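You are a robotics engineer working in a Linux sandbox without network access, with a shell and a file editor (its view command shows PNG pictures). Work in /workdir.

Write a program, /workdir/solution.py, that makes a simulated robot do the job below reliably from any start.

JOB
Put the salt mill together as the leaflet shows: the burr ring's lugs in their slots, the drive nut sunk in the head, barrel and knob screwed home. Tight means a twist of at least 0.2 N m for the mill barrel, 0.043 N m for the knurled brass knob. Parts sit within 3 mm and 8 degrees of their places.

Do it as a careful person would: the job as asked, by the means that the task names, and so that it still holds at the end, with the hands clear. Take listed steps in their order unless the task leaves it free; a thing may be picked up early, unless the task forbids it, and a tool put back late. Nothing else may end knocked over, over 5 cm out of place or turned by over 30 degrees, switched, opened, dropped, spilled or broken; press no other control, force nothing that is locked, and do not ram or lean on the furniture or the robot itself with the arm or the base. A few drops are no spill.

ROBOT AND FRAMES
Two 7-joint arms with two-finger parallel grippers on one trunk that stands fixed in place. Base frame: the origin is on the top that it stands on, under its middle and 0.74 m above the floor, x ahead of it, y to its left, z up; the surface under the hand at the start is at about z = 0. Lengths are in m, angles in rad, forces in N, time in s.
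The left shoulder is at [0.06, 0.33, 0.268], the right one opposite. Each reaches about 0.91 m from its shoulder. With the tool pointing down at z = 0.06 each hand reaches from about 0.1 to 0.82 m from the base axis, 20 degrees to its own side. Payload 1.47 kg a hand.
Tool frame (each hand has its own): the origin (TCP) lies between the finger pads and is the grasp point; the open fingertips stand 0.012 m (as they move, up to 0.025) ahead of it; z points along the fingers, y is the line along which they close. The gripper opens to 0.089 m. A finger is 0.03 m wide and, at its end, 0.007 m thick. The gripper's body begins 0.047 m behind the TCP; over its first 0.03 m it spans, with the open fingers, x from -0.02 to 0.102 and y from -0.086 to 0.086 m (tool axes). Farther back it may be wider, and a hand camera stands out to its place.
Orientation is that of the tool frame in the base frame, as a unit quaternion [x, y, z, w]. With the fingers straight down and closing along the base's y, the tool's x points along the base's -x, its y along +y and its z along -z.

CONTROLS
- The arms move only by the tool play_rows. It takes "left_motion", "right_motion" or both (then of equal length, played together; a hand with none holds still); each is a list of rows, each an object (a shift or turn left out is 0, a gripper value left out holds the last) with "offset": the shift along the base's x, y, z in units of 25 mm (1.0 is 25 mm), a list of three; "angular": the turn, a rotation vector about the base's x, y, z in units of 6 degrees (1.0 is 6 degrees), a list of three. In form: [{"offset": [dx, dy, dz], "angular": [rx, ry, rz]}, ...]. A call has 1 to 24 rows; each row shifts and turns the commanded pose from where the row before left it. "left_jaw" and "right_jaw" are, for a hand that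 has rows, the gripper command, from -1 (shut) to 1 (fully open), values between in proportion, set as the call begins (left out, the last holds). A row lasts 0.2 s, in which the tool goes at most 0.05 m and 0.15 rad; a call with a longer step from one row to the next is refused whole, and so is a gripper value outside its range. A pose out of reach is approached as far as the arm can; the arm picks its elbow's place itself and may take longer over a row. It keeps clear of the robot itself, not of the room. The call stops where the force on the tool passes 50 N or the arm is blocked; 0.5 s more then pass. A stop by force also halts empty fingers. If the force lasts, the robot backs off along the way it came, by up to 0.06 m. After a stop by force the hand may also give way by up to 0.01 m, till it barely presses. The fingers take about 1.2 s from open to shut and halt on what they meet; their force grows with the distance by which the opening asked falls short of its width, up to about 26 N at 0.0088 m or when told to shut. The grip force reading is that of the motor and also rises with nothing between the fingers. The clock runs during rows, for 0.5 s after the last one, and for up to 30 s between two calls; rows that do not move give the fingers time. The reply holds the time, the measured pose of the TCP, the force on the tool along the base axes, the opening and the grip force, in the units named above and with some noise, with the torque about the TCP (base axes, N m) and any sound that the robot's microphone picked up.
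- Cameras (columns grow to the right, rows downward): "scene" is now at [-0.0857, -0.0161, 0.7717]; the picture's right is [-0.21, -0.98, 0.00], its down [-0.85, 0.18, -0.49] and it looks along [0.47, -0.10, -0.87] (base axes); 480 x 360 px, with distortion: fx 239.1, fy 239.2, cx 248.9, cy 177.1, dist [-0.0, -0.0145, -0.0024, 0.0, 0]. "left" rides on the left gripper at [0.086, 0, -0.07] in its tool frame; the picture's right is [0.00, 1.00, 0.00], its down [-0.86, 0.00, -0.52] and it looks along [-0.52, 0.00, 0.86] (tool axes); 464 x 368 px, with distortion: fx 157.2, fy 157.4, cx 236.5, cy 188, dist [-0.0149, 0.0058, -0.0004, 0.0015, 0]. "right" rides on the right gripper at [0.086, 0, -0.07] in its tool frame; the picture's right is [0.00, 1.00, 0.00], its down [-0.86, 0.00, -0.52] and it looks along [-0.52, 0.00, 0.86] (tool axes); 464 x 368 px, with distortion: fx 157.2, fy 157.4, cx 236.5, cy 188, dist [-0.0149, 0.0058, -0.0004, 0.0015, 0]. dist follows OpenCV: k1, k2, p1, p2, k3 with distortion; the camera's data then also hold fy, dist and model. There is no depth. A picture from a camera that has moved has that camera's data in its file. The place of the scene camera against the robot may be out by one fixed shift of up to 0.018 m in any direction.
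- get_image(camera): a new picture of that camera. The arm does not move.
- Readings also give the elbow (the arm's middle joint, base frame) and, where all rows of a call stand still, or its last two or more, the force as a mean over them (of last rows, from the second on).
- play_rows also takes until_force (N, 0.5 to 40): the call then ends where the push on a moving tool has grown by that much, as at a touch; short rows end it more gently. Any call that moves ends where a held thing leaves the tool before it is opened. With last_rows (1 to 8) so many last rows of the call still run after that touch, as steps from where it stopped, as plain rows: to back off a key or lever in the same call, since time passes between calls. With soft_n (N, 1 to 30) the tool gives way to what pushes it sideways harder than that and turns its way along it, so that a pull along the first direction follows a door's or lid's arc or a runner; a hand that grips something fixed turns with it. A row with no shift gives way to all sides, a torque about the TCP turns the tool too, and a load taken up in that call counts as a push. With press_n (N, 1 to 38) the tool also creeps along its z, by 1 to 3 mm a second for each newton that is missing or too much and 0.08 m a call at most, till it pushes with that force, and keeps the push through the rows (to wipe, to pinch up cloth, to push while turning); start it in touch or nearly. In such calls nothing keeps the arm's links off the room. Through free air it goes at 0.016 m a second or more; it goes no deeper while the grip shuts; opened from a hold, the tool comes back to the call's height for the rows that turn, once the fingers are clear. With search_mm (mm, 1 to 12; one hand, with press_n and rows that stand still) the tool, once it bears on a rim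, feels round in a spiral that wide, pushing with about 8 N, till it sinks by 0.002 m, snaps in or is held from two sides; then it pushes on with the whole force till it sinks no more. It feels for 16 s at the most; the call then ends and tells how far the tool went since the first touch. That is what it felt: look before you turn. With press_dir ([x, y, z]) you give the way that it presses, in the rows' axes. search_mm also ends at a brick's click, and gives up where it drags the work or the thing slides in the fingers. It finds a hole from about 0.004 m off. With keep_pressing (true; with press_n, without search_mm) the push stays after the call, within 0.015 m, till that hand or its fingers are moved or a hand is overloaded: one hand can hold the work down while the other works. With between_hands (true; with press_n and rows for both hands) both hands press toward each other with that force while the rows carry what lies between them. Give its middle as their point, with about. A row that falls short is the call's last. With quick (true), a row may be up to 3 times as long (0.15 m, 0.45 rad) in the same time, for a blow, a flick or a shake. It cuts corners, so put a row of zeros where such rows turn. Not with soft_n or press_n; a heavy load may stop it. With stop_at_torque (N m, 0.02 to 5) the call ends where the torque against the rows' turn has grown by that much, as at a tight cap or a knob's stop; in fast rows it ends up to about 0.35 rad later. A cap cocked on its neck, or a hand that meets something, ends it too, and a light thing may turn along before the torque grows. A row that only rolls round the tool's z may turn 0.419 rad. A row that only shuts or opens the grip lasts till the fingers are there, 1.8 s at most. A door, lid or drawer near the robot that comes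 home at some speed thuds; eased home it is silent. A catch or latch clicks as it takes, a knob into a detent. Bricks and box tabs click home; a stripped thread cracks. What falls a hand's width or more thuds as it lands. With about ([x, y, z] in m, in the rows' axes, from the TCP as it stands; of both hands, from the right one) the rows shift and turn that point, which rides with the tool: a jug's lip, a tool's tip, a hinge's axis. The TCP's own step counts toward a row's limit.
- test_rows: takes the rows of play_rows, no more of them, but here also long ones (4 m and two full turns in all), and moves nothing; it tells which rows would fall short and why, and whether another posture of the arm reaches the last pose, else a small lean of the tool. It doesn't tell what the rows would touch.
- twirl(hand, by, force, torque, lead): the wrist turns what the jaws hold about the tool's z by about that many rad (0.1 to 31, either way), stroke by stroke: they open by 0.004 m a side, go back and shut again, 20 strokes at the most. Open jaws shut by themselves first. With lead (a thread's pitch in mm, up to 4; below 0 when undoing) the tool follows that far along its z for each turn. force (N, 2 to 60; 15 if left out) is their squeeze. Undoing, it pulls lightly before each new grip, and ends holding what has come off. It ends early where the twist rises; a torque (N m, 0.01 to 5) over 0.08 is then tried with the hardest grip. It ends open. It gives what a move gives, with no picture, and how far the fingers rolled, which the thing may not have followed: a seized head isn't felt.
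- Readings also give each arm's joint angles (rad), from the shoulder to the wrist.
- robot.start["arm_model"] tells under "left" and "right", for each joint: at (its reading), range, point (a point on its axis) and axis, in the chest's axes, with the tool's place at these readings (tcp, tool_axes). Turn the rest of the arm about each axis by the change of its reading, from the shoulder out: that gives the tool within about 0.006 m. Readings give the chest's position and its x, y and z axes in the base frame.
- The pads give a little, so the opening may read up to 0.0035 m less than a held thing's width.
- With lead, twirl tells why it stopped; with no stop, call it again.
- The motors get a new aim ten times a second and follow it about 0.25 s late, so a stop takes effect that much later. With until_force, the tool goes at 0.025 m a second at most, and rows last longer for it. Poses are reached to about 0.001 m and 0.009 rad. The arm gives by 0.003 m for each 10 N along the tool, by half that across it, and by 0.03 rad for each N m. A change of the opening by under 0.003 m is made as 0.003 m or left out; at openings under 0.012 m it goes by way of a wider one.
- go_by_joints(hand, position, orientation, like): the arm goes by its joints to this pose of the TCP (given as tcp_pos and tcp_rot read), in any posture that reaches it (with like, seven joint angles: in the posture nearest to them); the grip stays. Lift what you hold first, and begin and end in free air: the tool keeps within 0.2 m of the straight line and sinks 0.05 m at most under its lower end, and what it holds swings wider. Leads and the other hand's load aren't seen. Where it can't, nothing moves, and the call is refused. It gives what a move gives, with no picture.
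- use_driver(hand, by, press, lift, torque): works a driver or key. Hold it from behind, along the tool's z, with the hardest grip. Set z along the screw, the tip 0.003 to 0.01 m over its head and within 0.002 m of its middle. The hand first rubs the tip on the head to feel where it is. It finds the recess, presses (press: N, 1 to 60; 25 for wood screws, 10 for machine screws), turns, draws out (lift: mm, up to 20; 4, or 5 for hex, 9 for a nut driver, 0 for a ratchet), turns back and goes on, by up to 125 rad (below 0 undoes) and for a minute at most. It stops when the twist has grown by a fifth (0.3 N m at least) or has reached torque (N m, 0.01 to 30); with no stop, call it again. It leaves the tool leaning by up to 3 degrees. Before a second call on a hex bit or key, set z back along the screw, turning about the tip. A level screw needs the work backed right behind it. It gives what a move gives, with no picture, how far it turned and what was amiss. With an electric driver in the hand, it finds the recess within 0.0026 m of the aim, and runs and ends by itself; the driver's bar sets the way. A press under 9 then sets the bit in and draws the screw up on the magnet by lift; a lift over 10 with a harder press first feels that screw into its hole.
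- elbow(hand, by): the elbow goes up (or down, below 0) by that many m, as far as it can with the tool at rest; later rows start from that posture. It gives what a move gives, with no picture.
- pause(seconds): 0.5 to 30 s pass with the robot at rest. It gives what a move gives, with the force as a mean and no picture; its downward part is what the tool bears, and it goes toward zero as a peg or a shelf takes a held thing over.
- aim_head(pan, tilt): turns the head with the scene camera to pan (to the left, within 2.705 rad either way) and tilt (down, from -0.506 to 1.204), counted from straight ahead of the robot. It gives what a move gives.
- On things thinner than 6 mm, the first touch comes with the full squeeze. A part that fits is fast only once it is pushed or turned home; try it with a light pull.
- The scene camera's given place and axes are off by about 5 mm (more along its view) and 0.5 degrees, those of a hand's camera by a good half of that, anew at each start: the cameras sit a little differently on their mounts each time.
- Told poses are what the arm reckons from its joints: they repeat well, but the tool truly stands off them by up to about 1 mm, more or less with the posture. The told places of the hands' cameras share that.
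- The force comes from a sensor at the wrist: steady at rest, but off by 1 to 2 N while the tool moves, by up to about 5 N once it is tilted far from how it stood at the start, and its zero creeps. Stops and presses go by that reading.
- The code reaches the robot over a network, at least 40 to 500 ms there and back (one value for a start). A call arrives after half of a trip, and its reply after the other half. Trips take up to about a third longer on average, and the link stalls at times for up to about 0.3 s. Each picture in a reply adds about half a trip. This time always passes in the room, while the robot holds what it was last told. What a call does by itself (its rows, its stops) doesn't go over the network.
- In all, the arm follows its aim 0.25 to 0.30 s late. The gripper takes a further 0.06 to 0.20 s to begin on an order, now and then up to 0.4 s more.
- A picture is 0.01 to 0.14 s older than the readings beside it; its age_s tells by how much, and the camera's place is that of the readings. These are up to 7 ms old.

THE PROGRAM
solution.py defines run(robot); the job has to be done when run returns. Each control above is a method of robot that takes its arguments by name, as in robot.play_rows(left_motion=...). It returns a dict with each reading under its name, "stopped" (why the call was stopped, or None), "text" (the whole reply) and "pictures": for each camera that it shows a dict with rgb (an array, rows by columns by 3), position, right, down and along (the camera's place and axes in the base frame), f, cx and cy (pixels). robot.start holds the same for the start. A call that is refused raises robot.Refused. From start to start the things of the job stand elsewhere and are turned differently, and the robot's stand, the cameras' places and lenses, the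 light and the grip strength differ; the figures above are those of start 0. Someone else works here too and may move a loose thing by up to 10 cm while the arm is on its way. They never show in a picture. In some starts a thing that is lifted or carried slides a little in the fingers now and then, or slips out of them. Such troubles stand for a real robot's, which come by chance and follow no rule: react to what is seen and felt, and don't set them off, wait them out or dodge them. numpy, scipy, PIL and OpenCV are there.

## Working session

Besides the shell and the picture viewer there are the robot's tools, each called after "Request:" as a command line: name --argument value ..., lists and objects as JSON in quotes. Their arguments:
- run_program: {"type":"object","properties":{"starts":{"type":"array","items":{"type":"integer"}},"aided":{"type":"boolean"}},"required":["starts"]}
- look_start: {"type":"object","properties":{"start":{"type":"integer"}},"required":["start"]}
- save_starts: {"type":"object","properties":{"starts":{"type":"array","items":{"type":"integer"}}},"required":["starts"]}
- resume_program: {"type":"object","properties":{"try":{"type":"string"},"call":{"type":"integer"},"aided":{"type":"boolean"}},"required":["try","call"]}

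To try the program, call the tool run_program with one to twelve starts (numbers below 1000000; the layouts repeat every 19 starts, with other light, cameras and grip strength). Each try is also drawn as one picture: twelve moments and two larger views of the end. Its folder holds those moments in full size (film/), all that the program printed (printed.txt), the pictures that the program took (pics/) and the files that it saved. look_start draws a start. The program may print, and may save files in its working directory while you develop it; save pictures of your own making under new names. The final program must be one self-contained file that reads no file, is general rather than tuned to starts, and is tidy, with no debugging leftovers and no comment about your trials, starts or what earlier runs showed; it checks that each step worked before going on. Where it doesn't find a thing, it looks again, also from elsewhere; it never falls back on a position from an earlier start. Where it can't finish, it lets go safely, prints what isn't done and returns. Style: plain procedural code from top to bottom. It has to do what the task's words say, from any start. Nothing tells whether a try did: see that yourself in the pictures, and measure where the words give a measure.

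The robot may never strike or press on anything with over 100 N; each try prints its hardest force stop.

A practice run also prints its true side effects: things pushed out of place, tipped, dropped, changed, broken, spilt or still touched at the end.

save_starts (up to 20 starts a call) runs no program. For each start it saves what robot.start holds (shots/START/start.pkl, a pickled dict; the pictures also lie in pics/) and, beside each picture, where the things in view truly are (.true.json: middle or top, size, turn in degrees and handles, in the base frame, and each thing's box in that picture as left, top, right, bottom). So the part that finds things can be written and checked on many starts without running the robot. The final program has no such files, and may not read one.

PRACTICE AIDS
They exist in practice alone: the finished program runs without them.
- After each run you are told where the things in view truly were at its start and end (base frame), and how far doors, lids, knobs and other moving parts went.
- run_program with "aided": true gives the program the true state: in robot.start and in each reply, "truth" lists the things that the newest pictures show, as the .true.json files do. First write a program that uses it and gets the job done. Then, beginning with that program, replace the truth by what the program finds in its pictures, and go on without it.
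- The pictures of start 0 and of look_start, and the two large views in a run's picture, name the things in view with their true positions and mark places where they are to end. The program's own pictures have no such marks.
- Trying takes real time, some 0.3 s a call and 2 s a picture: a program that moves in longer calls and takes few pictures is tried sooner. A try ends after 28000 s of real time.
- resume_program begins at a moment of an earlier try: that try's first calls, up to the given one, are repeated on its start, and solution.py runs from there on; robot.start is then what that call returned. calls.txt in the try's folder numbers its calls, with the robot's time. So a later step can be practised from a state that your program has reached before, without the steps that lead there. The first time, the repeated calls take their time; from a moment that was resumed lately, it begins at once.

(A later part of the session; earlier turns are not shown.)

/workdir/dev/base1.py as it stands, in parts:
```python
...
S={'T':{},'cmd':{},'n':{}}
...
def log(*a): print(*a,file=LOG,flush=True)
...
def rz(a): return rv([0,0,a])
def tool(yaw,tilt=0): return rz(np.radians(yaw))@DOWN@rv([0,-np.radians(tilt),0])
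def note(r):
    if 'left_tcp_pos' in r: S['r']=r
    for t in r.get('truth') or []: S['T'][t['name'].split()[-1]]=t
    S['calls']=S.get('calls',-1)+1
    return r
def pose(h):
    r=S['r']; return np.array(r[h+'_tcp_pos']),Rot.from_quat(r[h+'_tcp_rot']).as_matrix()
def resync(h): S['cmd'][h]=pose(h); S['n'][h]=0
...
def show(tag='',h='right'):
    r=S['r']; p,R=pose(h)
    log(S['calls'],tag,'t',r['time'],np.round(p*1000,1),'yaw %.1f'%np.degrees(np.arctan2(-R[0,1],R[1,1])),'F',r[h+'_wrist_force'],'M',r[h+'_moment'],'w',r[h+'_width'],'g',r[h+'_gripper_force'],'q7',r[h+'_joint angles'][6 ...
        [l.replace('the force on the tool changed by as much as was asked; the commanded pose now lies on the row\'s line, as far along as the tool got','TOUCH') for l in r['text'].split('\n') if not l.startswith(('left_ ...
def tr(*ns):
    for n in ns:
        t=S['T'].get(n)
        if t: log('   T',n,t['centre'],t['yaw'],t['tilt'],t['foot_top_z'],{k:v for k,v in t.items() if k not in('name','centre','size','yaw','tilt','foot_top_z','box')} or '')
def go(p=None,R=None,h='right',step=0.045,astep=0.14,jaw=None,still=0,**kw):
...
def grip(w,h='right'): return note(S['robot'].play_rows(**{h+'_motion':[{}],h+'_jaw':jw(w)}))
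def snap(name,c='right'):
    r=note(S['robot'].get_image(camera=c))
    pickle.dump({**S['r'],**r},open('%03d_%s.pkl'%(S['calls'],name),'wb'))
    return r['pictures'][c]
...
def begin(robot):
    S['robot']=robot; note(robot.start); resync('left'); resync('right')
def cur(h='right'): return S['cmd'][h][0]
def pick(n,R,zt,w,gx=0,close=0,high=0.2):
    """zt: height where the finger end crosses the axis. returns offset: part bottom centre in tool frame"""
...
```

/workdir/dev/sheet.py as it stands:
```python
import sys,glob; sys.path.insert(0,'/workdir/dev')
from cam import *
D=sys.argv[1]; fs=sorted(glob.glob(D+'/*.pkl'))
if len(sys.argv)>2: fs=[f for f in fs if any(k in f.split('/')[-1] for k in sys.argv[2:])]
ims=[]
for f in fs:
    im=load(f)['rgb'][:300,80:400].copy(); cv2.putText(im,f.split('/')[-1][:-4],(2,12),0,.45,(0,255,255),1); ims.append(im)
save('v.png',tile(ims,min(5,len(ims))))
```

Request:
resume_program --try "011_start0" --call 108 --aided true

```text
start 0: the program ran to its end; ended at 252 s after 62 calls; force stops 0; side effects: none; picture: runs/012_start0/film.png
truly, at the start (base frame, m): mill foot middle [0.5, 0.178, 0.015], turned -23.0 degrees; mill spindle middle [0.396, -0.207, 0.027], turned -107.0 degrees; mill spring middle [0.41, -0.037, 0.012], turned -108.0 degrees; burr ring middle [0.464, 0.008, 0.014], turned 114.0 degrees; brass band middle [0.236, -0.08, 0.004], turned 24.0 degrees; guide bush middle [0.316, -0.023, 0.009], turned 103.0 degrees; mill head middle [0.319, 0.084, 0.019], turned -83.0 degrees; hexagon drive nut middle [0.42, 0.15, 0.007], turned 132.0 degrees; mill barrel middle [0.216, -0.285, 0.049], turned 62.0 degrees; knurled brass knob middle [0.304, -0.081, 0.01], turned 160.0 degrees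; salt mill leaflet middle [0.616, -0.119, 0.133], turned -87.0 degrees; spindle rest middle [0.384, -0.246, 0.014], turned -107.0 degrees; hinge pin middle [0.345, 0.282, 0.02], turned -79.0 degrees; pin rest middle [0.345, 0.3, 0.01], turned -90.0 degrees; pin cap middle [0.345, 0.334, 0.02], turned 67.0 degrees; ball knob middle [0.25, 0.31, 0.015], turned -90.0 degrees
truly, at the end (base frame, m): mill foot middle [0.201, 0.082, 0.015], turned -75.0 degrees; mill spindle middle [0.201, 0.082, 0.086], turned -150.0 degrees; burr ring middle [0.201, 0.082, 0.028], turned 105.0 degrees; brass band middle [0.201, 0.083, 0.107], turned 24.0 degrees; guide bush middle [0.201, 0.082, 0.116], turned 100.0 degrees; mill head middle [0.201, 0.082, 0.13], turned -82.0 degrees; hexagon drive nut middle [0.42, 0.15, 0.007], turned 132.0 degrees; mill barrel middle [0.201, 0.082, 0.067], turned 112.0 degrees; knurled brass knob middle [0.304, -0.081, 0.01], turned 160.0 degrees; hinge pin middle [0.345, 0.282, 0.02], turned -79.0 degrees; pin rest middle [0.345, 0.3, 0.01], turned -90.0 degrees; pin cap middle [0.345, 0.334, 0.02], turned 67.0 degrees; ball knob middle [0.25, 0.31, 0.015], turned -90.0 degrees; reamer cone middle [0.45, 0.335, 0.018], turned -90.0 degrees; press lever middle [0.36, 0.585, 0.031], turned -90.0 degrees; juice cup middle [0.26, 0.695, 0.031], turned -90.0 degrees
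```

```bash
cd /workdir; D=$(ls -d runs/* | tail -1); echo $D; cat $D/log.txt; tail -1 $D/calls.txt; python3 dev/sheet.py $D
```

```text
runs/012_start0
1 push t 169.0 [202.2  80.5 133.3] yaw 57.6 F [-0.3, -2.5, 7.7] M [-0.07, -0.03, 0.01] w 0.0437 g 25.7 q7 -2.911 
2 turn t 170.5 [202.1  80.5 132.4] yaw 51.6 F [1.3, -1.9, 7.0] M [-0.07, -0.03, 0.08] w 0.0424 g 24.3 q7 -2.798 
3 turn t 171.9 [201.3  81.4 132.1] yaw 46.1 F [-0.6, -0.9, 6.9] M [-0.1, -0.01, 0.16] w 0.0424 g 23.3 q7 -2.698 
4 turn t 173.4 [201.6  81.3 131.9] yaw 40.0 F [0.4, 0.2, 6.6] M [-0.11, -0.01, 0.18] w 0.0424 g 23.8 q7 -2.59 
5 turn t 174.8 [201.6  81.3 131.8] yaw 33.7 F [-0.8, -1.2, 7.2] M [0.04, 0.0, 0.11] w 0.0424 g 24.1 q7 -2.48 
6 turn t 176.3 [201.8  80.9 131.7] yaw 28.1 F [0.3, 0.4, 6.6] M [-0.12, -0.01, 0.13] w 0.0424 g 24.2 q7 -2.384 
7 turn t 177.8 [201.5  81.6 131.6] yaw 22.3 F [0.0, -0.2, 8.5] M [-0.13, 0.03, 0.22] w 0.0424 g 24.0 q7 -2.281 
   T barrel [0.201, 0.082, 0.067] 113.0 0 [0.018, 0.115] 
   T foot [0.201, 0.082, 0.015] -74.0 0 [0.0, 0.03] 
9 ease t 179.2 [201.4  80.7 131.4] yaw 21.9 F [0.9, 2.7, 1.5] M [0.14, -0.04, 0.0] w 0.0424 g 24.0 q7 -2.279 
   T barrel [0.201, 0.082, 0.067] 113.0 0 [0.018, 0.115] 
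   T foot [0.201, 0.082, 0.015] -75.0 0 [0.0, 0.03] 
   T spindle [0.202, 0.081, 0.086] -150.0 0 [0.004, 0.167] 
17 shut band t 189.7 [236.  -80.   23.7] yaw -80.0 F [0.2, 0.1, 0.2] M [0.0, 0.03, -0.01] w 0.0548 g 25.9 q7 -0.791 
18 lifted t 191.9 [235.7 -79.9 260.2] yaw -80.0 F [0.0, 0.1, -0.5] M [-0.01, 0.0, -0.01] w 0.0548 g 25.4 q7 -0.789 
   T band [0.201, 0.083, 0.184] 24.0 0 [0.18, 0.188] 
   T spindle [0.202, 0.081, 0.086] -150.0 0 [0.004, 0.167] 
22 band down t 201.1 [201.2  82.2 127.8] yaw -80.0 F [0.1, -0.2, -0.4] M [0.04, 0.01, 0.01] w 0.0548 g 25.3 q7 -0.499 
   bottom [201.2  82.2 104.1]
   T band [0.201, 0.082, 0.108] 24.0 2 [0.103, 0.113] 
   T spindle [0.202, 0.081, 0.086] -150.0 0 [0.004, 0.167] 
   T foot [0.201, 0.082, 0.015] -75.0 0 [0.0, 0.03] 
24 band push t 202.2 [201.2  82.2 127.7] yaw -80.0 F [0.1, -0.1, 0.0] M [0.03, 0.02, 0.0] w 0.0548 g 25.6 q7 -0.499 
   bottom [201.2  82.2 104. ]
   T band [0.201, 0.082, 0.107] 24.0 0 [0.103, 0.111] 
   T spindle [0.202, 0.081, 0.086] -150.0 0 [0.004, 0.167] 
   T foot [0.201, 0.082, 0.015] -75.0 0 [0.0, 0.03] 
33 shut bush t 211.5 [316.1 -23.1  33.4] yaw -79.9 F [0.2, 0.2, 0.2] M [-0.03, 0.02, 0.0] w 0.0352 g 26.0 q7 -0.867 
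34 lifted t 213.8 [316.1 -22.8 260.3] yaw -79.9 F [-0.1, 0.0, 0.0] M [0.02, -0.01, -0.01] w 0.0352 g 26.1 q7 -0.876 
   T bush [0.201, 0.082, 0.189] 103.0 0 [0.18, 0.198] 
   T spindle [0.202, 0.081, 0.086] -150.0 0 [0.004, 0.167] 
38 bush down t 221.5 [200.7  81.2 140.6] yaw -79.9 F [-0.1, -0.6, 0.9] M [-0.03, 0.01, 0.01] w 0.0352 g 25.7 q7 -0.503 ['stopped in row 19 (right hand): TOUCH']
   bottom [200.8  81.3 107.2]
   T bush [0.201, 0.082, 0.116] 103.0 0 [0.107, 0.125] 
   T spindle [0.201, 0.082, 0.086] -150.0 0 [0.004, 0.167] 
   T foot [0.201, 0.082, 0.015] -75.0 0 [0.0, 0.03] 
40 bush push t 223.2 [201.4  83.  140.8] yaw -80.3 F [-1.2, -2.5, 6.0] M [-0.1, 0.05, -0.01] w 0.0352 g 26.1 q7 -0.501 
   bottom [201.3  83.1 107.4]
   T bush [0.201, 0.082, 0.116] 100.0 0 [0.107, 0.125] 
   T spindle [0.201, 0.082, 0.086] -150.0 0 [0.004, 0.167] 
   T foot [0.201, 0.082, 0.015] -75.0 0 [0.0, 0.03] 
49 shut head t 235.0 [318.9  84.1  29.4] yaw -79.8 F [0.1, -0.1, 0.2] M [0.02, 0.02, 0.01] w 0.0569 g 25.2 q7 -0.656 
50 lifted t 237.2 [318.8  83.6 260.1] yaw -79.8 F [0.0, 0.1, -0.5] M [0.0, 0.01, 0.0] w 0.0569 g 25.0 q7 -0.73 
   T head [0.201, 0.082, 0.198] -83.0 0 [0.18, 0.217] 
   T spindle [0.201, 0.082, 0.086] -150.0 0 [0.004, 0.167] 
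54 head down t 244.5 [201.2  82.2 142.9] yaw -79.8 F [0.1, -0.1, -0.5] M [0.02, 0.03, 0.0] w 0.0569 g 25.0 q7 -0.51 ['stopped in row 18 (right hand): TOUCH']
   bottom [201.2  82.1 113.5]
   T head [0.201, 0.082, 0.132] -83.0 0 [0.114, 0.151] 
   T spindle [0.201, 0.082, 0.086] -150.0 0 [0.004, 0.167] 
   T foot [0.201, 0.082, 0.015] -75.0 0 [0.0, 0.03] 
56 head push t 246.0 [201.1  82.3 140.4] yaw -80.3 F [0.1, -0.2, 0.0] M [0.03, 0.01, 0.0] w 0.0569 g 24.7 q7 -0.499 
   bottom [201.   82.2 111. ]
   T head [0.201, 0.082, 0.13] -82.0 0 [0.111, 0.148] 
   T spindle [0.201, 0.082, 0.086] -150.0 0 [0.004, 0.167] 
   T foot [0.201, 0.082, 0.015] -75.0 0 [0.0, 0.03] 
   T nut [0.42, 0.15, 0.007] 132.0 0 [0.0, 0.014] 
   T knob [0.25, 0.31, 0.015] -90.0 0 [0.0, 0.03] 
170 251.8 s get_image
```

View /workdir/pics/v.png

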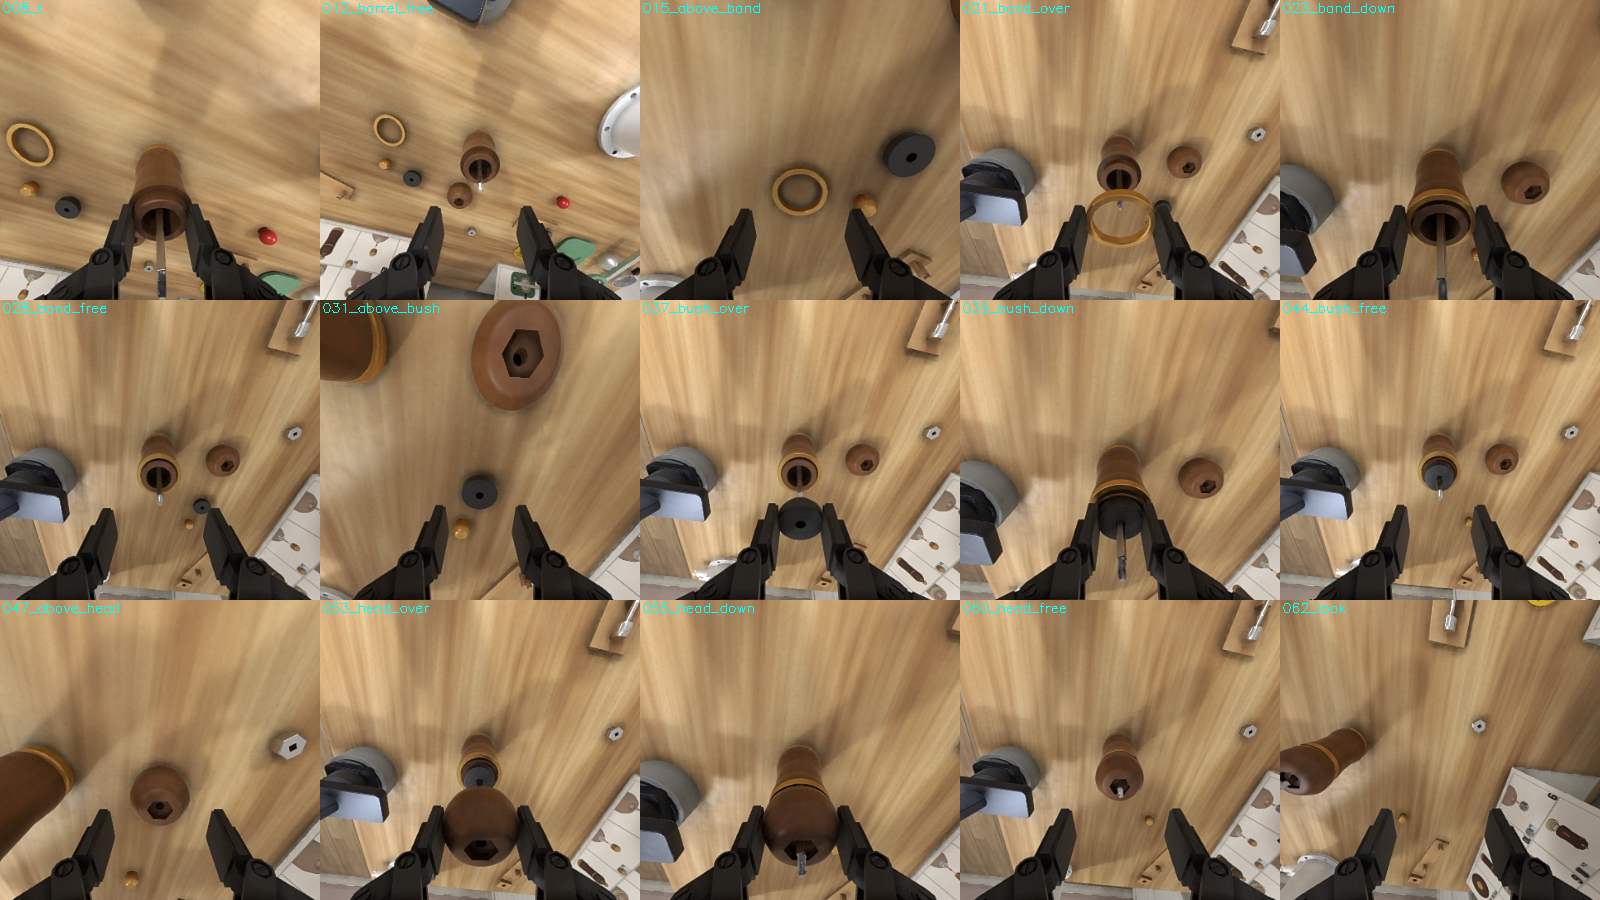

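```bash
cd /workdir
sed -i "s/    for t in r.get('truth') or \[\]: S/    for t in r.get('truth') or []:\n        if t['name']!='ball knob': S/" dev/base1.py
cat >> dev/base1.py <<'E'
def turn(deg,n,dz=0,**kw):
    p,R=S['cmd']['right']
    r=note(S['robot'].play_rows(right_motion=[{'angular':[0,0,-deg/n/6],'offset':[0,0,-dz/n/0.025]}]*n,**kw))
    S['cmd']['right']=(p-UP*dz,rz(-np.radians(deg))@R)
    if r['stopped']: resync('right')
    return r
def bottom(off): p,R=pose('right'); log('   bottom',np.round((p+R@off)*1000,1))
E
cat dev/base1.py > solution.py; cat >> solution.py <<'E'
def back():
    grip(0.032); p=cur().copy()
    d=-np.degrees(S['r']['right_joint angles'][6]+2.9); turn(d,int(abs(d)/22)+1); grip(0); show('back')
def run(robot):
    begin(robot); T=S['T']; snap('a')
    B=np.array([0.201,0.082,0])
    off=pick('nut',tool(132-90-120),0.009,0.019,high=0.26)
    R=tool(-78-132+145); q=B-R@off
    go(q+UP*0.21,R); go(q+UP*0.175,R,still=2); snap('nut_over'); tr('nut','spindle')
    go(q+UP*0.135,R,step=0.002,until_force=3); show('down'); bottom(off); snap('nut_down'); tr('nut','spindle','head')
    go(cur()-UP*0.003,step=0.002); show('push'); bottom(off)
    for i in range(5):
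        turn(6,2); show('turn'); bottom(off)
    snap('t'); tr('nut','spindle','head')
    go(cur()-UP*0.02,step=0.002,until_force=3); show('down'); bottom(off)
    go(cur()-UP*0.002,step=0.002); show('push'); bottom(off)
    for i in range(3):
        turn(-6,2); show('turn'); bottom(off); snap('t'); tr('nut','spindle','head')
    go(cur()-UP*0.01,step=0.002,until_force=3); show('down'); bottom(off)
    grip(0.032); go(cur()+UP*0.05); snap('nut_free'); tr('nut','spindle','head','foot')
    off=pick('knob',tool(-80),0.005,0.0208,high=0.26)
    R=tool(-80); q=B-R@off
    go(q+UP*0.21,R); go(q+UP*0.175,R,still=2); snap('knob_over'); tr('knob','spindle')
    go(q+UP*0.15,R,step=0.002,until_force=3); show('down'); bottom(off); snap('knob_down'); tr('knob','nut','spindle','head')
    for i in range(4):
        back(); turn(300,16,0.001); show('turn'); snap('t'); tr('knob','spindle','head','foot')
E
```

```text
(no output)
```

Request:
resume_program --try "012_start0" --call 170 --aided true

```text
start 0: the program ran to its end; ended at 340 s after 62 calls; force stops 0; side effects: sm knob is still touched; picture: runs/013_start0/film.png
truly, at the start (base frame, m): mill foot middle [0.5, 0.178, 0.015], turned -23.0 degrees; mill spindle middle [0.396, -0.207, 0.027], turned -107.0 degrees; mill spring middle [0.41, -0.037, 0.012], turned -108.0 degrees; burr ring middle [0.464, 0.008, 0.014], turned 114.0 degrees; brass band middle [0.236, -0.08, 0.004], turned 24.0 degrees; guide bush middle [0.316, -0.023, 0.009], turned 103.0 degrees; mill head middle [0.319, 0.084, 0.019], turned -83.0 degrees; hexagon drive nut middle [0.42, 0.15, 0.007], turned 132.0 degrees; mill barrel middle [0.216, -0.285, 0.049], turned 62.0 degrees; knurled brass knob middle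 [0.304, -0.081, 0.01], turned 160.0 degrees; salt mill leaflet middle [0.616, -0.119, 0.133], turned -87.0 degrees; spindle rest middle [0.384, -0.246, 0.014], turned -107.0 degrees; hinge pin middle [0.345, 0.282, 0.02], turned -79.0 degrees; pin rest middle [0.345, 0.3, 0.01], turned -90.0 degrees; pin cap middle [0.345, 0.334, 0.02], turned 67.0 degrees; ball knob middle [0.25, 0.31, 0.015], turned -90.0 degrees
truly, at the end (base frame, m): mill foot middle [0.201, 0.082, 0.015], turned -75.0 degrees; brass band middle [0.201, 0.083, 0.107], turned 24.0 degrees; guide bush middle [0.201, 0.083, 0.116], turned 100.0 degrees; mill head middle [0.201, 0.083, 0.13], turned -107.0 degrees; hexagon drive nut middle [0.201, 0.083, 0.149], turned 69.0 degrees; mill barrel middle [0.201, 0.082, 0.067], turned 112.0 degrees; knurled brass knob middle [0.201, 0.083, 0.169], turned 39.0 degrees; hinge pin middle [0.345, 0.282, 0.02], turned -79.0 degrees; ball knob middle [0.25, 0.31, 0.015], turned -90.0 degrees; pin rest middle [0.345, 0.3, 0.01], turned -90.0 degrees; pin cap middle [0.345, 0.334, 0.02], turned 67.0 degrees; press lever middle [0.36, 0.585, 0.031], turned -90.0 degrees; juice cup middle [0.26, 0.695, 0.031], turned -90.0 degrees; green press stand middle [0.416, 0.46, 0.08], turned -90.0 degrees; reamer cone middle [0.45, 0.335, 0.018], turned -90.0 degrees; juice funnel middle [0.417, 0.685, 0.016], turned -180.0 degrees
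```

```bash
cd /workdir; D=$(ls -d runs/* | tail -1); echo $D; cat $D/log.txt; tail -1 $D/calls.txt
```

```text
runs/013_start0
6 shut nut t 258.8 [420.4 150.2  34.5] yaw -78.2 F [-0.1, 0.1, 0.0] M [-0.01, -0.01, 0.0] w 0.0192 g 25.9 q7 -0.84 
7 lifted t 261.1 [419.6 150.  259.8] yaw -78.1 F [0.2, 0.2, -0.4] M [-0.02, 0.04, -0.01] w 0.0192 g 26.1 q7 -0.834 
   T nut [0.201, 0.082, 0.182] 145.0 0 [0.175, 0.189] 
   T spindle [0.201, 0.082, 0.086] -150.0 0 [0.004, 0.167] 
11 down t 267.6 [201.3  82.6 187.2] yaw -64.8 F [-0.5, -0.6, 0.5] M [-0.03, -0.04, -0.01] w 0.0192 g 26.1 q7 -0.78 ['stopped in row 13 (right hand): TOUCH']
   bottom [201.4  82.5 152.7]
   T nut [0.201, 0.083, 0.16] 145.0 0 [0.153, 0.167] 
   T spindle [0.201, 0.082, 0.086] -150.0 1 [0.004, 0.167] 
   T head [0.201, 0.082, 0.13] -82.0 0 [0.111, 0.148] 
13 push t 268.9 [201.5  83.  187.1] yaw -64.9 F [-0.8, -1.8, 5.3] M [-0.11, -0.01, -0.01] w 0.0192 g 25.9 q7 -0.78 
   bottom [201.7  82.9 152.6]
14 turn t 269.9 [201.5  83.  186.9] yaw -70.6 F [-0.8, -1.9, 5.5] M [-0.08, 0.02, -0.01] w 0.0192 g 25.8 q7 -0.679 
   bottom [201.7  82.9 152.4]
15 turn t 271.0 [201.4  82.6 186.8] yaw -76.9 F [-0.6, -1.4, 3.7] M [-0.09, 0.01, -0.02] w 0.0192 g 26.4 q7 -0.572 
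   bottom [201.5  82.6 152.3]
16 turn t 272.1 [201.5  82.8 186.6] yaw -82.6 F [-0.8, -1.4, 3.5] M [-0.07, -0.01, -0.02] w 0.0192 g 25.8 q7 -0.471 
   bottom [201.6  82.8 152.1]
17 turn t 273.1 [201.1  81.9 184.1] yaw -88.7 F [-0.1, 0.1, -0.5] M [-0.01, 0.0, -0.01] w 0.0192 g 26.1 q7 -0.365 
   bottom [201.2  81.8 149.6]
18 turn t 274.2 [201.2  81.8 183.9] yaw -94.9 F [-0.2, 0.2, -0.4] M [-0.03, -0.03, -0.01] w 0.0192 g 25.8 q7 -0.257 
   bottom [201.3  81.7 149.4]
   T nut [0.201, 0.082, 0.157] 115.0 0 [0.149, 0.164] 
   T spindle [0.201, 0.082, 0.086] -151.0 0 [0.004, 0.167] 
   T head [0.201, 0.082, 0.13] -82.0 0 [0.111, 0.148] 
20 down t 275.8 [201.   82.  181.6] yaw -94.8 F [-0.1, -0.1, 0.2] M [-0.04, 0.01, -0.01] w 0.0192 g 26.6 q7 -0.257 ['stopped in row 4 (right hand): TOUCH']
   bottom [201.1  81.8 147.1]
21 push t 276.8 [201.1  82.2 181.6] yaw -94.9 F [-0.7, -1.4, 4.0] M [-0.07, 0.01, -0.02] w 0.0192 g 26.1 q7 -0.257 
   bottom [201.2  82.1 147.1]
22 turn t 277.9 [201.3  82.8 181.7] yaw -89.1 F [-0.7, -1.5, 4.0] M [-0.08, 0.02, -0.01] w 0.0192 g 25.8 q7 -0.356 
   bottom [201.5  82.7 147.2]
   T nut [0.202, 0.083, 0.154] 121.0 0 [0.147, 0.162] 
   T spindle [0.202, 0.082, 0.086] -150.0 0 [0.004, 0.167] 
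   T head [0.201, 0.083, 0.13] -82.0 0 [0.111, 0.148] 
24 turn t 279.1 [201.3  82.3 181.7] yaw -83.0 F [-0.8, -1.4, 3.8] M [-0.05, -0.01, -0.01] w 0.0192 g 26.0 q7 -0.464 
   bottom [201.6  82.2 147.2]
   T nut [0.202, 0.083, 0.154] 127.0 1 [0.147, 0.162] 
   T spindle [0.202, 0.082, 0.086] -150.0 0 [0.004, 0.167] 
   T head [0.202, 0.083, 0.13] -82.0 0 [0.111, 0.148] 
26 turn t 280.4 [202.1  82.8 181.9] yaw -77.0 F [-0.7, -1.3, 3.3] M [-0.02, 0.02, -0.02] w 0.0192 g 26.1 q7 -0.572 
   bottom [202.1  82.6 147.4]
   T nut [0.202, 0.083, 0.155] 133.0 0 [0.148, 0.162] 
   T spindle [0.202, 0.083, 0.086] -144.0 0 [0.004, 0.167] 
   T head [0.202, 0.083, 0.13] -81.0 0 [0.111, 0.149] 
28 down t 281.8 [201.7  82.5 181.9] yaw -77.0 F [0.0, -1.0, 0.5] M [-0.04, 0.03, -0.01] w 0.0192 g 26.2 q7 -0.571 ['stopped in row 3 (right hand): TOUCH']
   bottom [201.8  82.3 147.4]
   T nut [0.201, 0.082, 0.154] 133.0 0 [0.147, 0.162] 
   T spindle [0.202, 0.082, 0.086] -144.0 0 [0.004, 0.167] 
   T head [0.201, 0.082, 0.13] -81.0 0 [0.111, 0.148] 
   T foot [0.201, 0.082, 0.015] -75.0 0 [0.0, 0.03] 
36 shut knob t 291.3 [303.8 -80.7  29.7] yaw -80.0 F [0.1, 0.2, -0.3] M [-0.04, 0.02, -0.01] w 0.0208 g 26.1 q7 -0.941 
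37 lifted t 293.6 [303.7 -80.9 259.7] yaw -80.0 F [-0.1, 0.3, -0.6] M [-0.05, 0.0, -0.02] w 0.0208 g 26.0 q7 -0.963 
   T knob [0.201, 0.083, 0.185] 160.0 0 [0.175, 0.195] 
   T spindle [0.202, 0.082, 0.086] -144.0 0 [0.004, 0.167] 
41 down t 300.7 [201.   82.6 191.4] yaw -80.0 F [0.1, 0.1, 0.2] M [-0.04, 0.01, -0.01] w 0.0208 g 25.8 q7 -0.524 ['stopped in row 9 (right hand): TOUCH']
   bottom [201.1  82.3 161.7]
   T knob [0.201, 0.083, 0.172] 160.0 0 [0.162, 0.182] 
   T nut [0.201, 0.083, 0.154] 131.0 2 [0.147, 0.162] 
   T spindle [0.202, 0.082, 0.086] -144.0 0 [0.004, 0.167] 
   T head [0.201, 0.083, 0.13] -81.0 0 [0.111, 0.148] 
45 back t 305.3 [201.2  82.7 191.4] yaw 56.1 F [0.2, -0.2, -0.2] M [-0.01, -0.03, -0.01] w 0.0208 g 26.2 q7 -2.901 
46 turn t 309.2 [201.2  82.7 190.5] yaw 116.0 F [0.1, -0.3, 2.0] M [-0.07, 0.02, -0.02] w 0.0208 g 26.2 q7 2.318 
   T knob [0.201, 0.083, 0.171] -140.0 0 [0.161, 0.181] 
   T spindle [0.202, 0.082, 0.086] -144.0 0 [0.004, 0.167] 
   T head [0.201, 0.083, 0.13] -82.0 0 [0.111, 0.148] 
   T foot [0.201, 0.082, 0.015] -75.0 0 [0.0, 0.03] 
50 back t 315.5 [201.   82.5 189.7] yaw 55.0 F [0.1, 0.0, -0.1] M [-0.03, -0.01, -0.01] w 0.0208 g 26.1 q7 -2.885 
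51 turn t 319.4 [201.2  82.7 188.8] yaw 115.0 F [-0.2, -0.1, 2.6] M [-0.07, 0.05, -0.03] w 0.0208 g 25.8 q7 2.334 
   T knob [0.201, 0.083, 0.17] -80.0 0 [0.16, 0.18] 
   T spindle [0.202, 0.082, 0.086] -144.0 0 [0.004, 0.167] 
   T head [0.201, 0.083, 0.13] -101.0 0 [0.111, 0.148] 
   T foot [0.201, 0.082, 0.015] -75.0 0 [0.0, 0.03] 
55 back t 325.6 [201.   83.  188.4] yaw 55.2 F [-0.1, 0.1, -0.2] M [-0.04, -0.02, -0.01] w 0.0199 g 25.7 q7 -2.892 
56 turn t 329.4 [201.   83.  187.5] yaw 114.7 F [-0.3, -0.1, 2.6] M [-0.06, 0.02, -0.02] w 0.0199 g 25.9 q7 2.339 
   T knob [0.201, 0.083, 0.17] -21.0 0 [0.16, 0.18] 
   T spindle [0.202, 0.082, 0.086] -144.0 0 [0.004, 0.167] 
   T head [0.201, 0.083, 0.13] -103.0 0 [0.111, 0.148] 
   T foot [0.201, 0.082, 0.015] -75.0 0 [0.0, 0.03] 
60 back t 335.6 [201.6  82.3 186.6] yaw 55.2 F [0.1, 0.1, 0.0] M [-0.03, -0.01, -0.02] w 0.0208 g 25.6 q7 -2.897 
61 turn t 339.6 [201.3  82.6 185.6] yaw 114.6 F [-0.4, -0.1, 2.6] M [-0.06, 0.06, 0.0] w 0.0208 g 25.8 q7 2.334 
   T knob [0.201, 0.083, 0.169] 39.0 0 [0.159, 0.179] 
   T spindle [0.202, 0.082, 0.086] -144.0 0 [0.004, 0.167] 
   T head [0.201, 0.083, 0.13] -107.0 0 [0.111, 0.148] 
   T foot [0.201, 0.082, 0.015] -75.0 0 [0.0, 0.03] 
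232 339.7 s get_image
```

```bash
cd /workdir
cat dev/base1.py > solution.py; cat >> solution.py <<'E'
def back():
    grip(0.030); p=cur().copy()
    d=-np.degrees(S['r']['right_joint angles'][6]+2.9); turn(d,int(abs(d)/22)+1); grip(0); show('back')
def run(robot):
    begin(robot); T=S['T']
    go(cur()+UP*0.0)
    for i in range(5):
        back(); turn(300,14,0.0012); show('turn'); snap('t'); tr('knob','nut','head')
        go(cur()+UP*0.0005)
    back()
    for f in (0,3,3,3,3):
        go(cur()-UP*f/1000,still=3); show('push')
        for i in range(3):
            turn(12,4); note(robot.pause(seconds=0.6)); show('turn')
        snap('t'); tr('knob','nut','head','foot')
    go(cur()+UP*0.009); show('ease'); grip(0.032); go(cur()+UP*0.06)
E
```

```text
(no output)
```

Request:
resume_program --try "013_start0" --call 232 --aided true

```text
start 0: the program ran to its end; ended at 452 s after 77 calls; force stops 0; side effects: none; picture: runs/014_start0/film.png
truly, at the start (base frame, m): mill foot middle [0.5, 0.178, 0.015], turned -23.0 degrees; mill spindle middle [0.396, -0.207, 0.027], turned -107.0 degrees; mill spring middle [0.41, -0.037, 0.012], turned -108.0 degrees; burr ring middle [0.464, 0.008, 0.014], turned 114.0 degrees; brass band middle [0.236, -0.08, 0.004], turned 24.0 degrees; guide bush middle [0.316, -0.023, 0.009], turned 103.0 degrees; mill head middle [0.319, 0.084, 0.019], turned -83.0 degrees; hexagon drive nut middle [0.42, 0.15, 0.007], turned 132.0 degrees; mill barrel middle [0.216, -0.285, 0.049], turned 62.0 degrees; knurled brass knob middle [0.304, -0.081, 0.01], turned 160.0 degrees; salt mill leaflet middle [0.616, -0.119, 0.133], turned -87.0 degrees; spindle rest middle [0.384, -0.246, 0.014], turned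 -107.0 degrees; hinge pin middle [0.345, 0.282, 0.02], turned -79.0 degrees; pin rest middle [0.345, 0.3, 0.01], turned -90.0 degrees; pin cap middle [0.345, 0.334, 0.02], turned 67.0 degrees; ball knob middle [0.25, 0.31, 0.015], turned -90.0 degrees
truly, at the end (base frame, m): mill foot middle [0.2, 0.087, 0.015], turned -86.0 degrees; brass band middle [0.2, 0.088, 0.107], turned 11.0 degrees; mill head middle [0.2, 0.087, 0.13], turned -36.0 degrees; hexagon drive nut middle [0.2, 0.087, 0.149], turned 140.0 degrees; mill barrel middle [0.2, 0.087, 0.067], turned 101.0 degrees; knurled brass knob middle [0.2, 0.087, 0.167], turned 168.0 degrees; hinge pin middle [0.345, 0.282, 0.02], turned -79.0 degrees; ball knob middle [0.25, 0.31, 0.015], turned -90.0 degrees; press lever middle [0.36, 0.585, 0.031], turned -90.0 degrees; pin rest middle [0.345, 0.3, 0.01], turned -90.0 degrees; juice cup middle [0.26, 0.695, 0.031], turned -90.0 degrees; pin cap middle [0.345, 0.334, 0.02], turned 67.0 degrees; green press stand middle [0.416, 0.46, 0.08], turned -90.0 degrees; juice funnel middle [0.417, 0.685, 0.016], turned -180.0 degrees; reamer cone middle [0.45, 0.335, 0.018], turned -90.0 degrees; spindle rest middle [0.384, -0.246, 0.014], turned -107.0 degrees
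```

```bash
cd /workdir; D=$(ls -d runs/* | tail -1); echo $D; cat $D/log.txt; tail -1 $D/calls.txt
```

```text
runs/014_start0
4 back t 346.4 [201.2  82.9 185.2] yaw 54.5 F [0.4, -0.3, -0.4] M [-0.02, 0.02, -0.02] w 0.0208 g 25.4 q7 -2.882 
5 turn t 349.9 [201.1  82.8 184.5] yaw 114.3 F [-0.4, -0.1, 2.6] M [-0.07, -0.01, 0.0] w 0.0208 g 25.8 q7 2.34 
   T knob [0.201, 0.083, 0.168] 99.0 0 [0.158, 0.178] 
   T nut [0.201, 0.083, 0.149] 67.0 0 [0.142, 0.156] 
   T head [0.201, 0.083, 0.13] -108.0 0 [0.111, 0.148] 
10 back t 357.2 [200.9  83.  184. ] yaw 54.5 F [0.4, -0.2, 0.0] M [-0.03, 0.0, -0.02] w 0.0199 g 25.8 q7 -2.878 
11 turn t 360.6 [201.2  82.4 183.2] yaw 114.4 F [-0.1, 0.4, 0.2] M [-0.05, 0.03, 0.0] w 0.0199 g 25.7 q7 2.34 
   T knob [0.201, 0.082, 0.168] 160.0 0 [0.158, 0.178] 
   T nut [0.201, 0.082, 0.149] 60.0 0 [0.142, 0.156] 
   T head [0.201, 0.082, 0.13] -115.0 0 [0.111, 0.148] 
16 back t 367.7 [201.7  82.5 183.7] yaw 54.6 F [0.1, 0.3, -0.2] M [-0.03, 0.01, -0.02] w 0.0208 g 26.2 q7 -2.887 
17 turn t 371.1 [201.  83. 183.] yaw 114.7 F [0.0, 0.1, 2.4] M [-0.08, 0.02, -0.01] w 0.0208 g 26.1 q7 2.342 
   T knob [0.201, 0.083, 0.167] -140.0 0 [0.157, 0.177] 
   T nut [0.201, 0.083, 0.149] 59.0 0 [0.142, 0.156] 
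   T head [0.201, 0.083, 0.13] -117.0 0 [0.111, 0.148] 
22 back t 378.4 [201.5  82.5 182.2] yaw 54.9 F [-0.1, 0.1, 0.0] M [-0.01, -0.01, -0.02] w 0.0208 g 26.0 q7 -2.89 
23 turn t 381.8 [201.   82.6 181.7] yaw 114.7 F [-0.3, -0.4, 2.6] M [-0.16, 0.07, -0.01] w 0.0208 g 25.6 q7 2.34 
   T knob [0.201, 0.083, 0.167] -80.0 0 [0.157, 0.177] 
   T nut [0.201, 0.083, 0.149] -119.0 0 [0.142, 0.156] 
   T head [0.201, 0.083, 0.13] 66.0 0 [0.111, 0.148] 
28 back t 389.1 [201.1  82.9 181.3] yaw 54.7 F [-0.2, 0.1, -0.1] M [-0.01, -0.01, -0.01] w 0.0199 g 25.4 q7 -2.882 
29 turn t 392.5 [200.9  82.6 181.2] yaw 114.6 F [-0.2, -0.8, 2.9] M [-0.13, 0.03, 0.0] w 0.0199 g 26.2 q7 2.344 
   T knob [0.201, 0.082, 0.167] -20.0 0 [0.157, 0.177] 
   T nut [0.201, 0.082, 0.149] -55.0 0 [0.142, 0.156] 
   T head [0.201, 0.082, 0.13] 130.0 0 [0.111, 0.148] 
34 back t 399.6 [200.8  82.7 180.4] yaw 55.3 F [0.1, 0.2, -0.1] M [-0.01, 0.02, -0.02] w 0.0208 g 25.6 q7 -2.892 
35 push t 401.1 [200.8  82.7 180.4] yaw 55.3 F [0.2, 0.1, -0.3] M [-0.02, 0.03, -0.02] w 0.0208 g 25.8 q7 -2.892 
37 turn t 403.8 [200.7  82.7 180.4] yaw 43.3 F [-0.3, 0.2, 0.1] M [-0.02, -0.02, -0.01] w 0.0208 g 26.2 q7 -2.684 
39 turn t 406.4 [200.8  82.7 180.4] yaw 31.4 F [-0.2, -0.1, -0.1] M [0.03, -0.03, -0.01] w 0.0208 g 26.0 q7 -2.478 
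41 turn t 409.1 [200.9  82.6 180.4] yaw 19.2 F [0.0, 0.3, 0.0] M [-0.04, 0.0, 0.0] w 0.0208 g 25.7 q7 -2.264 
   T knob [0.201, 0.083, 0.167] -57.0 0 [0.157, 0.177] 
   T nut [0.201, 0.083, 0.149] -91.0 0 [0.142, 0.156] 
   T head [0.201, 0.083, 0.13] 93.0 0 [0.111, 0.148] 
   T foot [0.201, 0.082, 0.015] -75.0 0 [0.0, 0.03] 
43 push t 410.8 [201.1  83.  180.3] yaw 19.2 F [-0.9, -1.8, 5.7] M [-0.14, 0.06, -0.01] w 0.0208 g 26.0 q7 -2.264 
45 turn t 413.5 [201.4  83.5 180.3] yaw 7.2 F [-0.4, -0.8, 5.0] M [-0.07, 0.05, -0.01] w 0.0208 g 26.3 q7 -2.053 
47 turn t 416.2 [201.4  83.6 180.3] yaw -4.5 F [-0.8, -2.0, 5.8] M [-0.14, 0.06, 0.02] w 0.0208 g 26.0 q7 -1.852 
49 turn t 418.9 [201.4  83.2 180.3] yaw -16.4 F [-0.6, -1.0, 5.4] M [-0.08, 0.02, 0.01] w 0.0208 g 25.6 q7 -1.641 
   T knob [0.201, 0.083, 0.167] -92.0 0 [0.157, 0.177] 
   T nut [0.201, 0.083, 0.149] -117.0 0 [0.142, 0.156] 
   T head [0.201, 0.083, 0.13] 68.0 0 [0.111, 0.148] 
   T foot [0.201, 0.083, 0.015] -76.0 0 [0.0, 0.03] 
51 push t 420.5 [201.7  83.8 180.2] yaw -16.4 F [-1.5, -3.0, 11.0] M [-0.17, 0.08, 0.02] w 0.0208 g 26.0 q7 -1.641 
53 turn t 423.2 [200.7  84.3 180.1] yaw -28.7 F [-2.2, -1.3, 10.6] M [-0.17, 0.12, 0.02] w 0.0208 g 25.7 q7 -1.431 
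55 turn t 425.9 [201.   84.4 180. ] yaw -40.5 F [-2.6, -1.2, 10.5] M [-0.15, 0.11, 0.02] w 0.0208 g 26.0 q7 -1.223 
57 turn t 428.6 [200.7  84.7 179.9] yaw -52.5 F [-1.7, -1.7, 10.4] M [-0.16, 0.07, 0.03] w 0.0208 g 25.5 q7 -1.011 
   T knob [0.201, 0.085, 0.167] -128.0 0 [0.157, 0.177] 
   T nut [0.2, 0.085, 0.15] -153.0 1 [0.142, 0.157] 
   T head [0.2, 0.085, 0.13] 32.0 1 [0.111, 0.149] 
   T foot [0.2, 0.085, 0.015] -81.0 0 [0.0, 0.03] 
59 push t 430.3 [201.   84.9 179.9] yaw -52.5 F [-2.9, -2.4, 14.1] M [-0.21, 0.13, 0.01] w 0.0208 g 25.9 q7 -1.012 
61 turn t 433.0 [200.9  85.5 179.8] yaw -64.6 F [-2.5, -0.8, 13.1] M [-0.08, 0.12, 0.02] w 0.0208 g 26.0 q7 -0.799 
63 turn t 435.7 [200.7  85.7 179.8] yaw -76.6 F [-2.8, -1.1, 13.3] M [-0.05, 0.13, 0.02] w 0.0208 g 25.9 q7 -0.588 
65 turn t 438.4 [200.8  85.7 179.7] yaw -88.7 F [-2.8, -1.0, 13.2] M [-0.05, 0.11, 0.02] w 0.0208 g 25.4 q7 -0.382 
   T knob [0.201, 0.086, 0.167] -164.0 0 [0.156, 0.177] 
   T nut [0.201, 0.086, 0.15] 172.0 1 [0.142, 0.157] 
   T head [0.2, 0.086, 0.13] -3.0 1 [0.111, 0.149] 
   T foot [0.2, 0.086, 0.015] -85.0 0 [0.0, 0.03] 
67 push t 440.0 [200.7  86.4 179.8] yaw -88.7 F [-3.5, -2.5, 18.8] M [-0.11, 0.18, 0.0] w 0.0208 g 26.1 q7 -0.382 
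69 turn t 442.7 [200.6  86.4 179.1] yaw -100.6 F [-3.0, -1.3, 18.3] M [-0.06, 0.15, 0.01] w 0.0208 g 26.1 q7 -0.176 
71 turn t 445.4 [200.6  86.4 178.9] yaw -112.6 F [-3.2, -0.9, 16.8] M [-0.05, 0.09, 0.03] w 0.0208 g 25.7 q7 0.037 
73 turn t 448.1 [200.3  86.3 178.7] yaw -124.3 F [-2.9, -0.4, 16.6] M [-0.08, 0.1, 0.02] w 0.0208 g 25.8 q7 0.239 
   T knob [0.201, 0.087, 0.167] 164.0 0 [0.156, 0.177] 
   T nut [0.201, 0.087, 0.149] 141.0 0 [0.142, 0.156] 
   T head [0.2, 0.087, 0.13] -34.0 0 [0.111, 0.149] 
   T foot [0.2, 0.087, 0.015] -86.0 0 [0.0, 0.03] 
75 ease t 449.1 [200.2  84.  179.1] yaw -124.5 F [-0.4, 2.4, 1.8] M [0.21, 0.03, 0.0] w 0.0208 g 25.9 q7 0.234 
309 451.5 s play_rows
```

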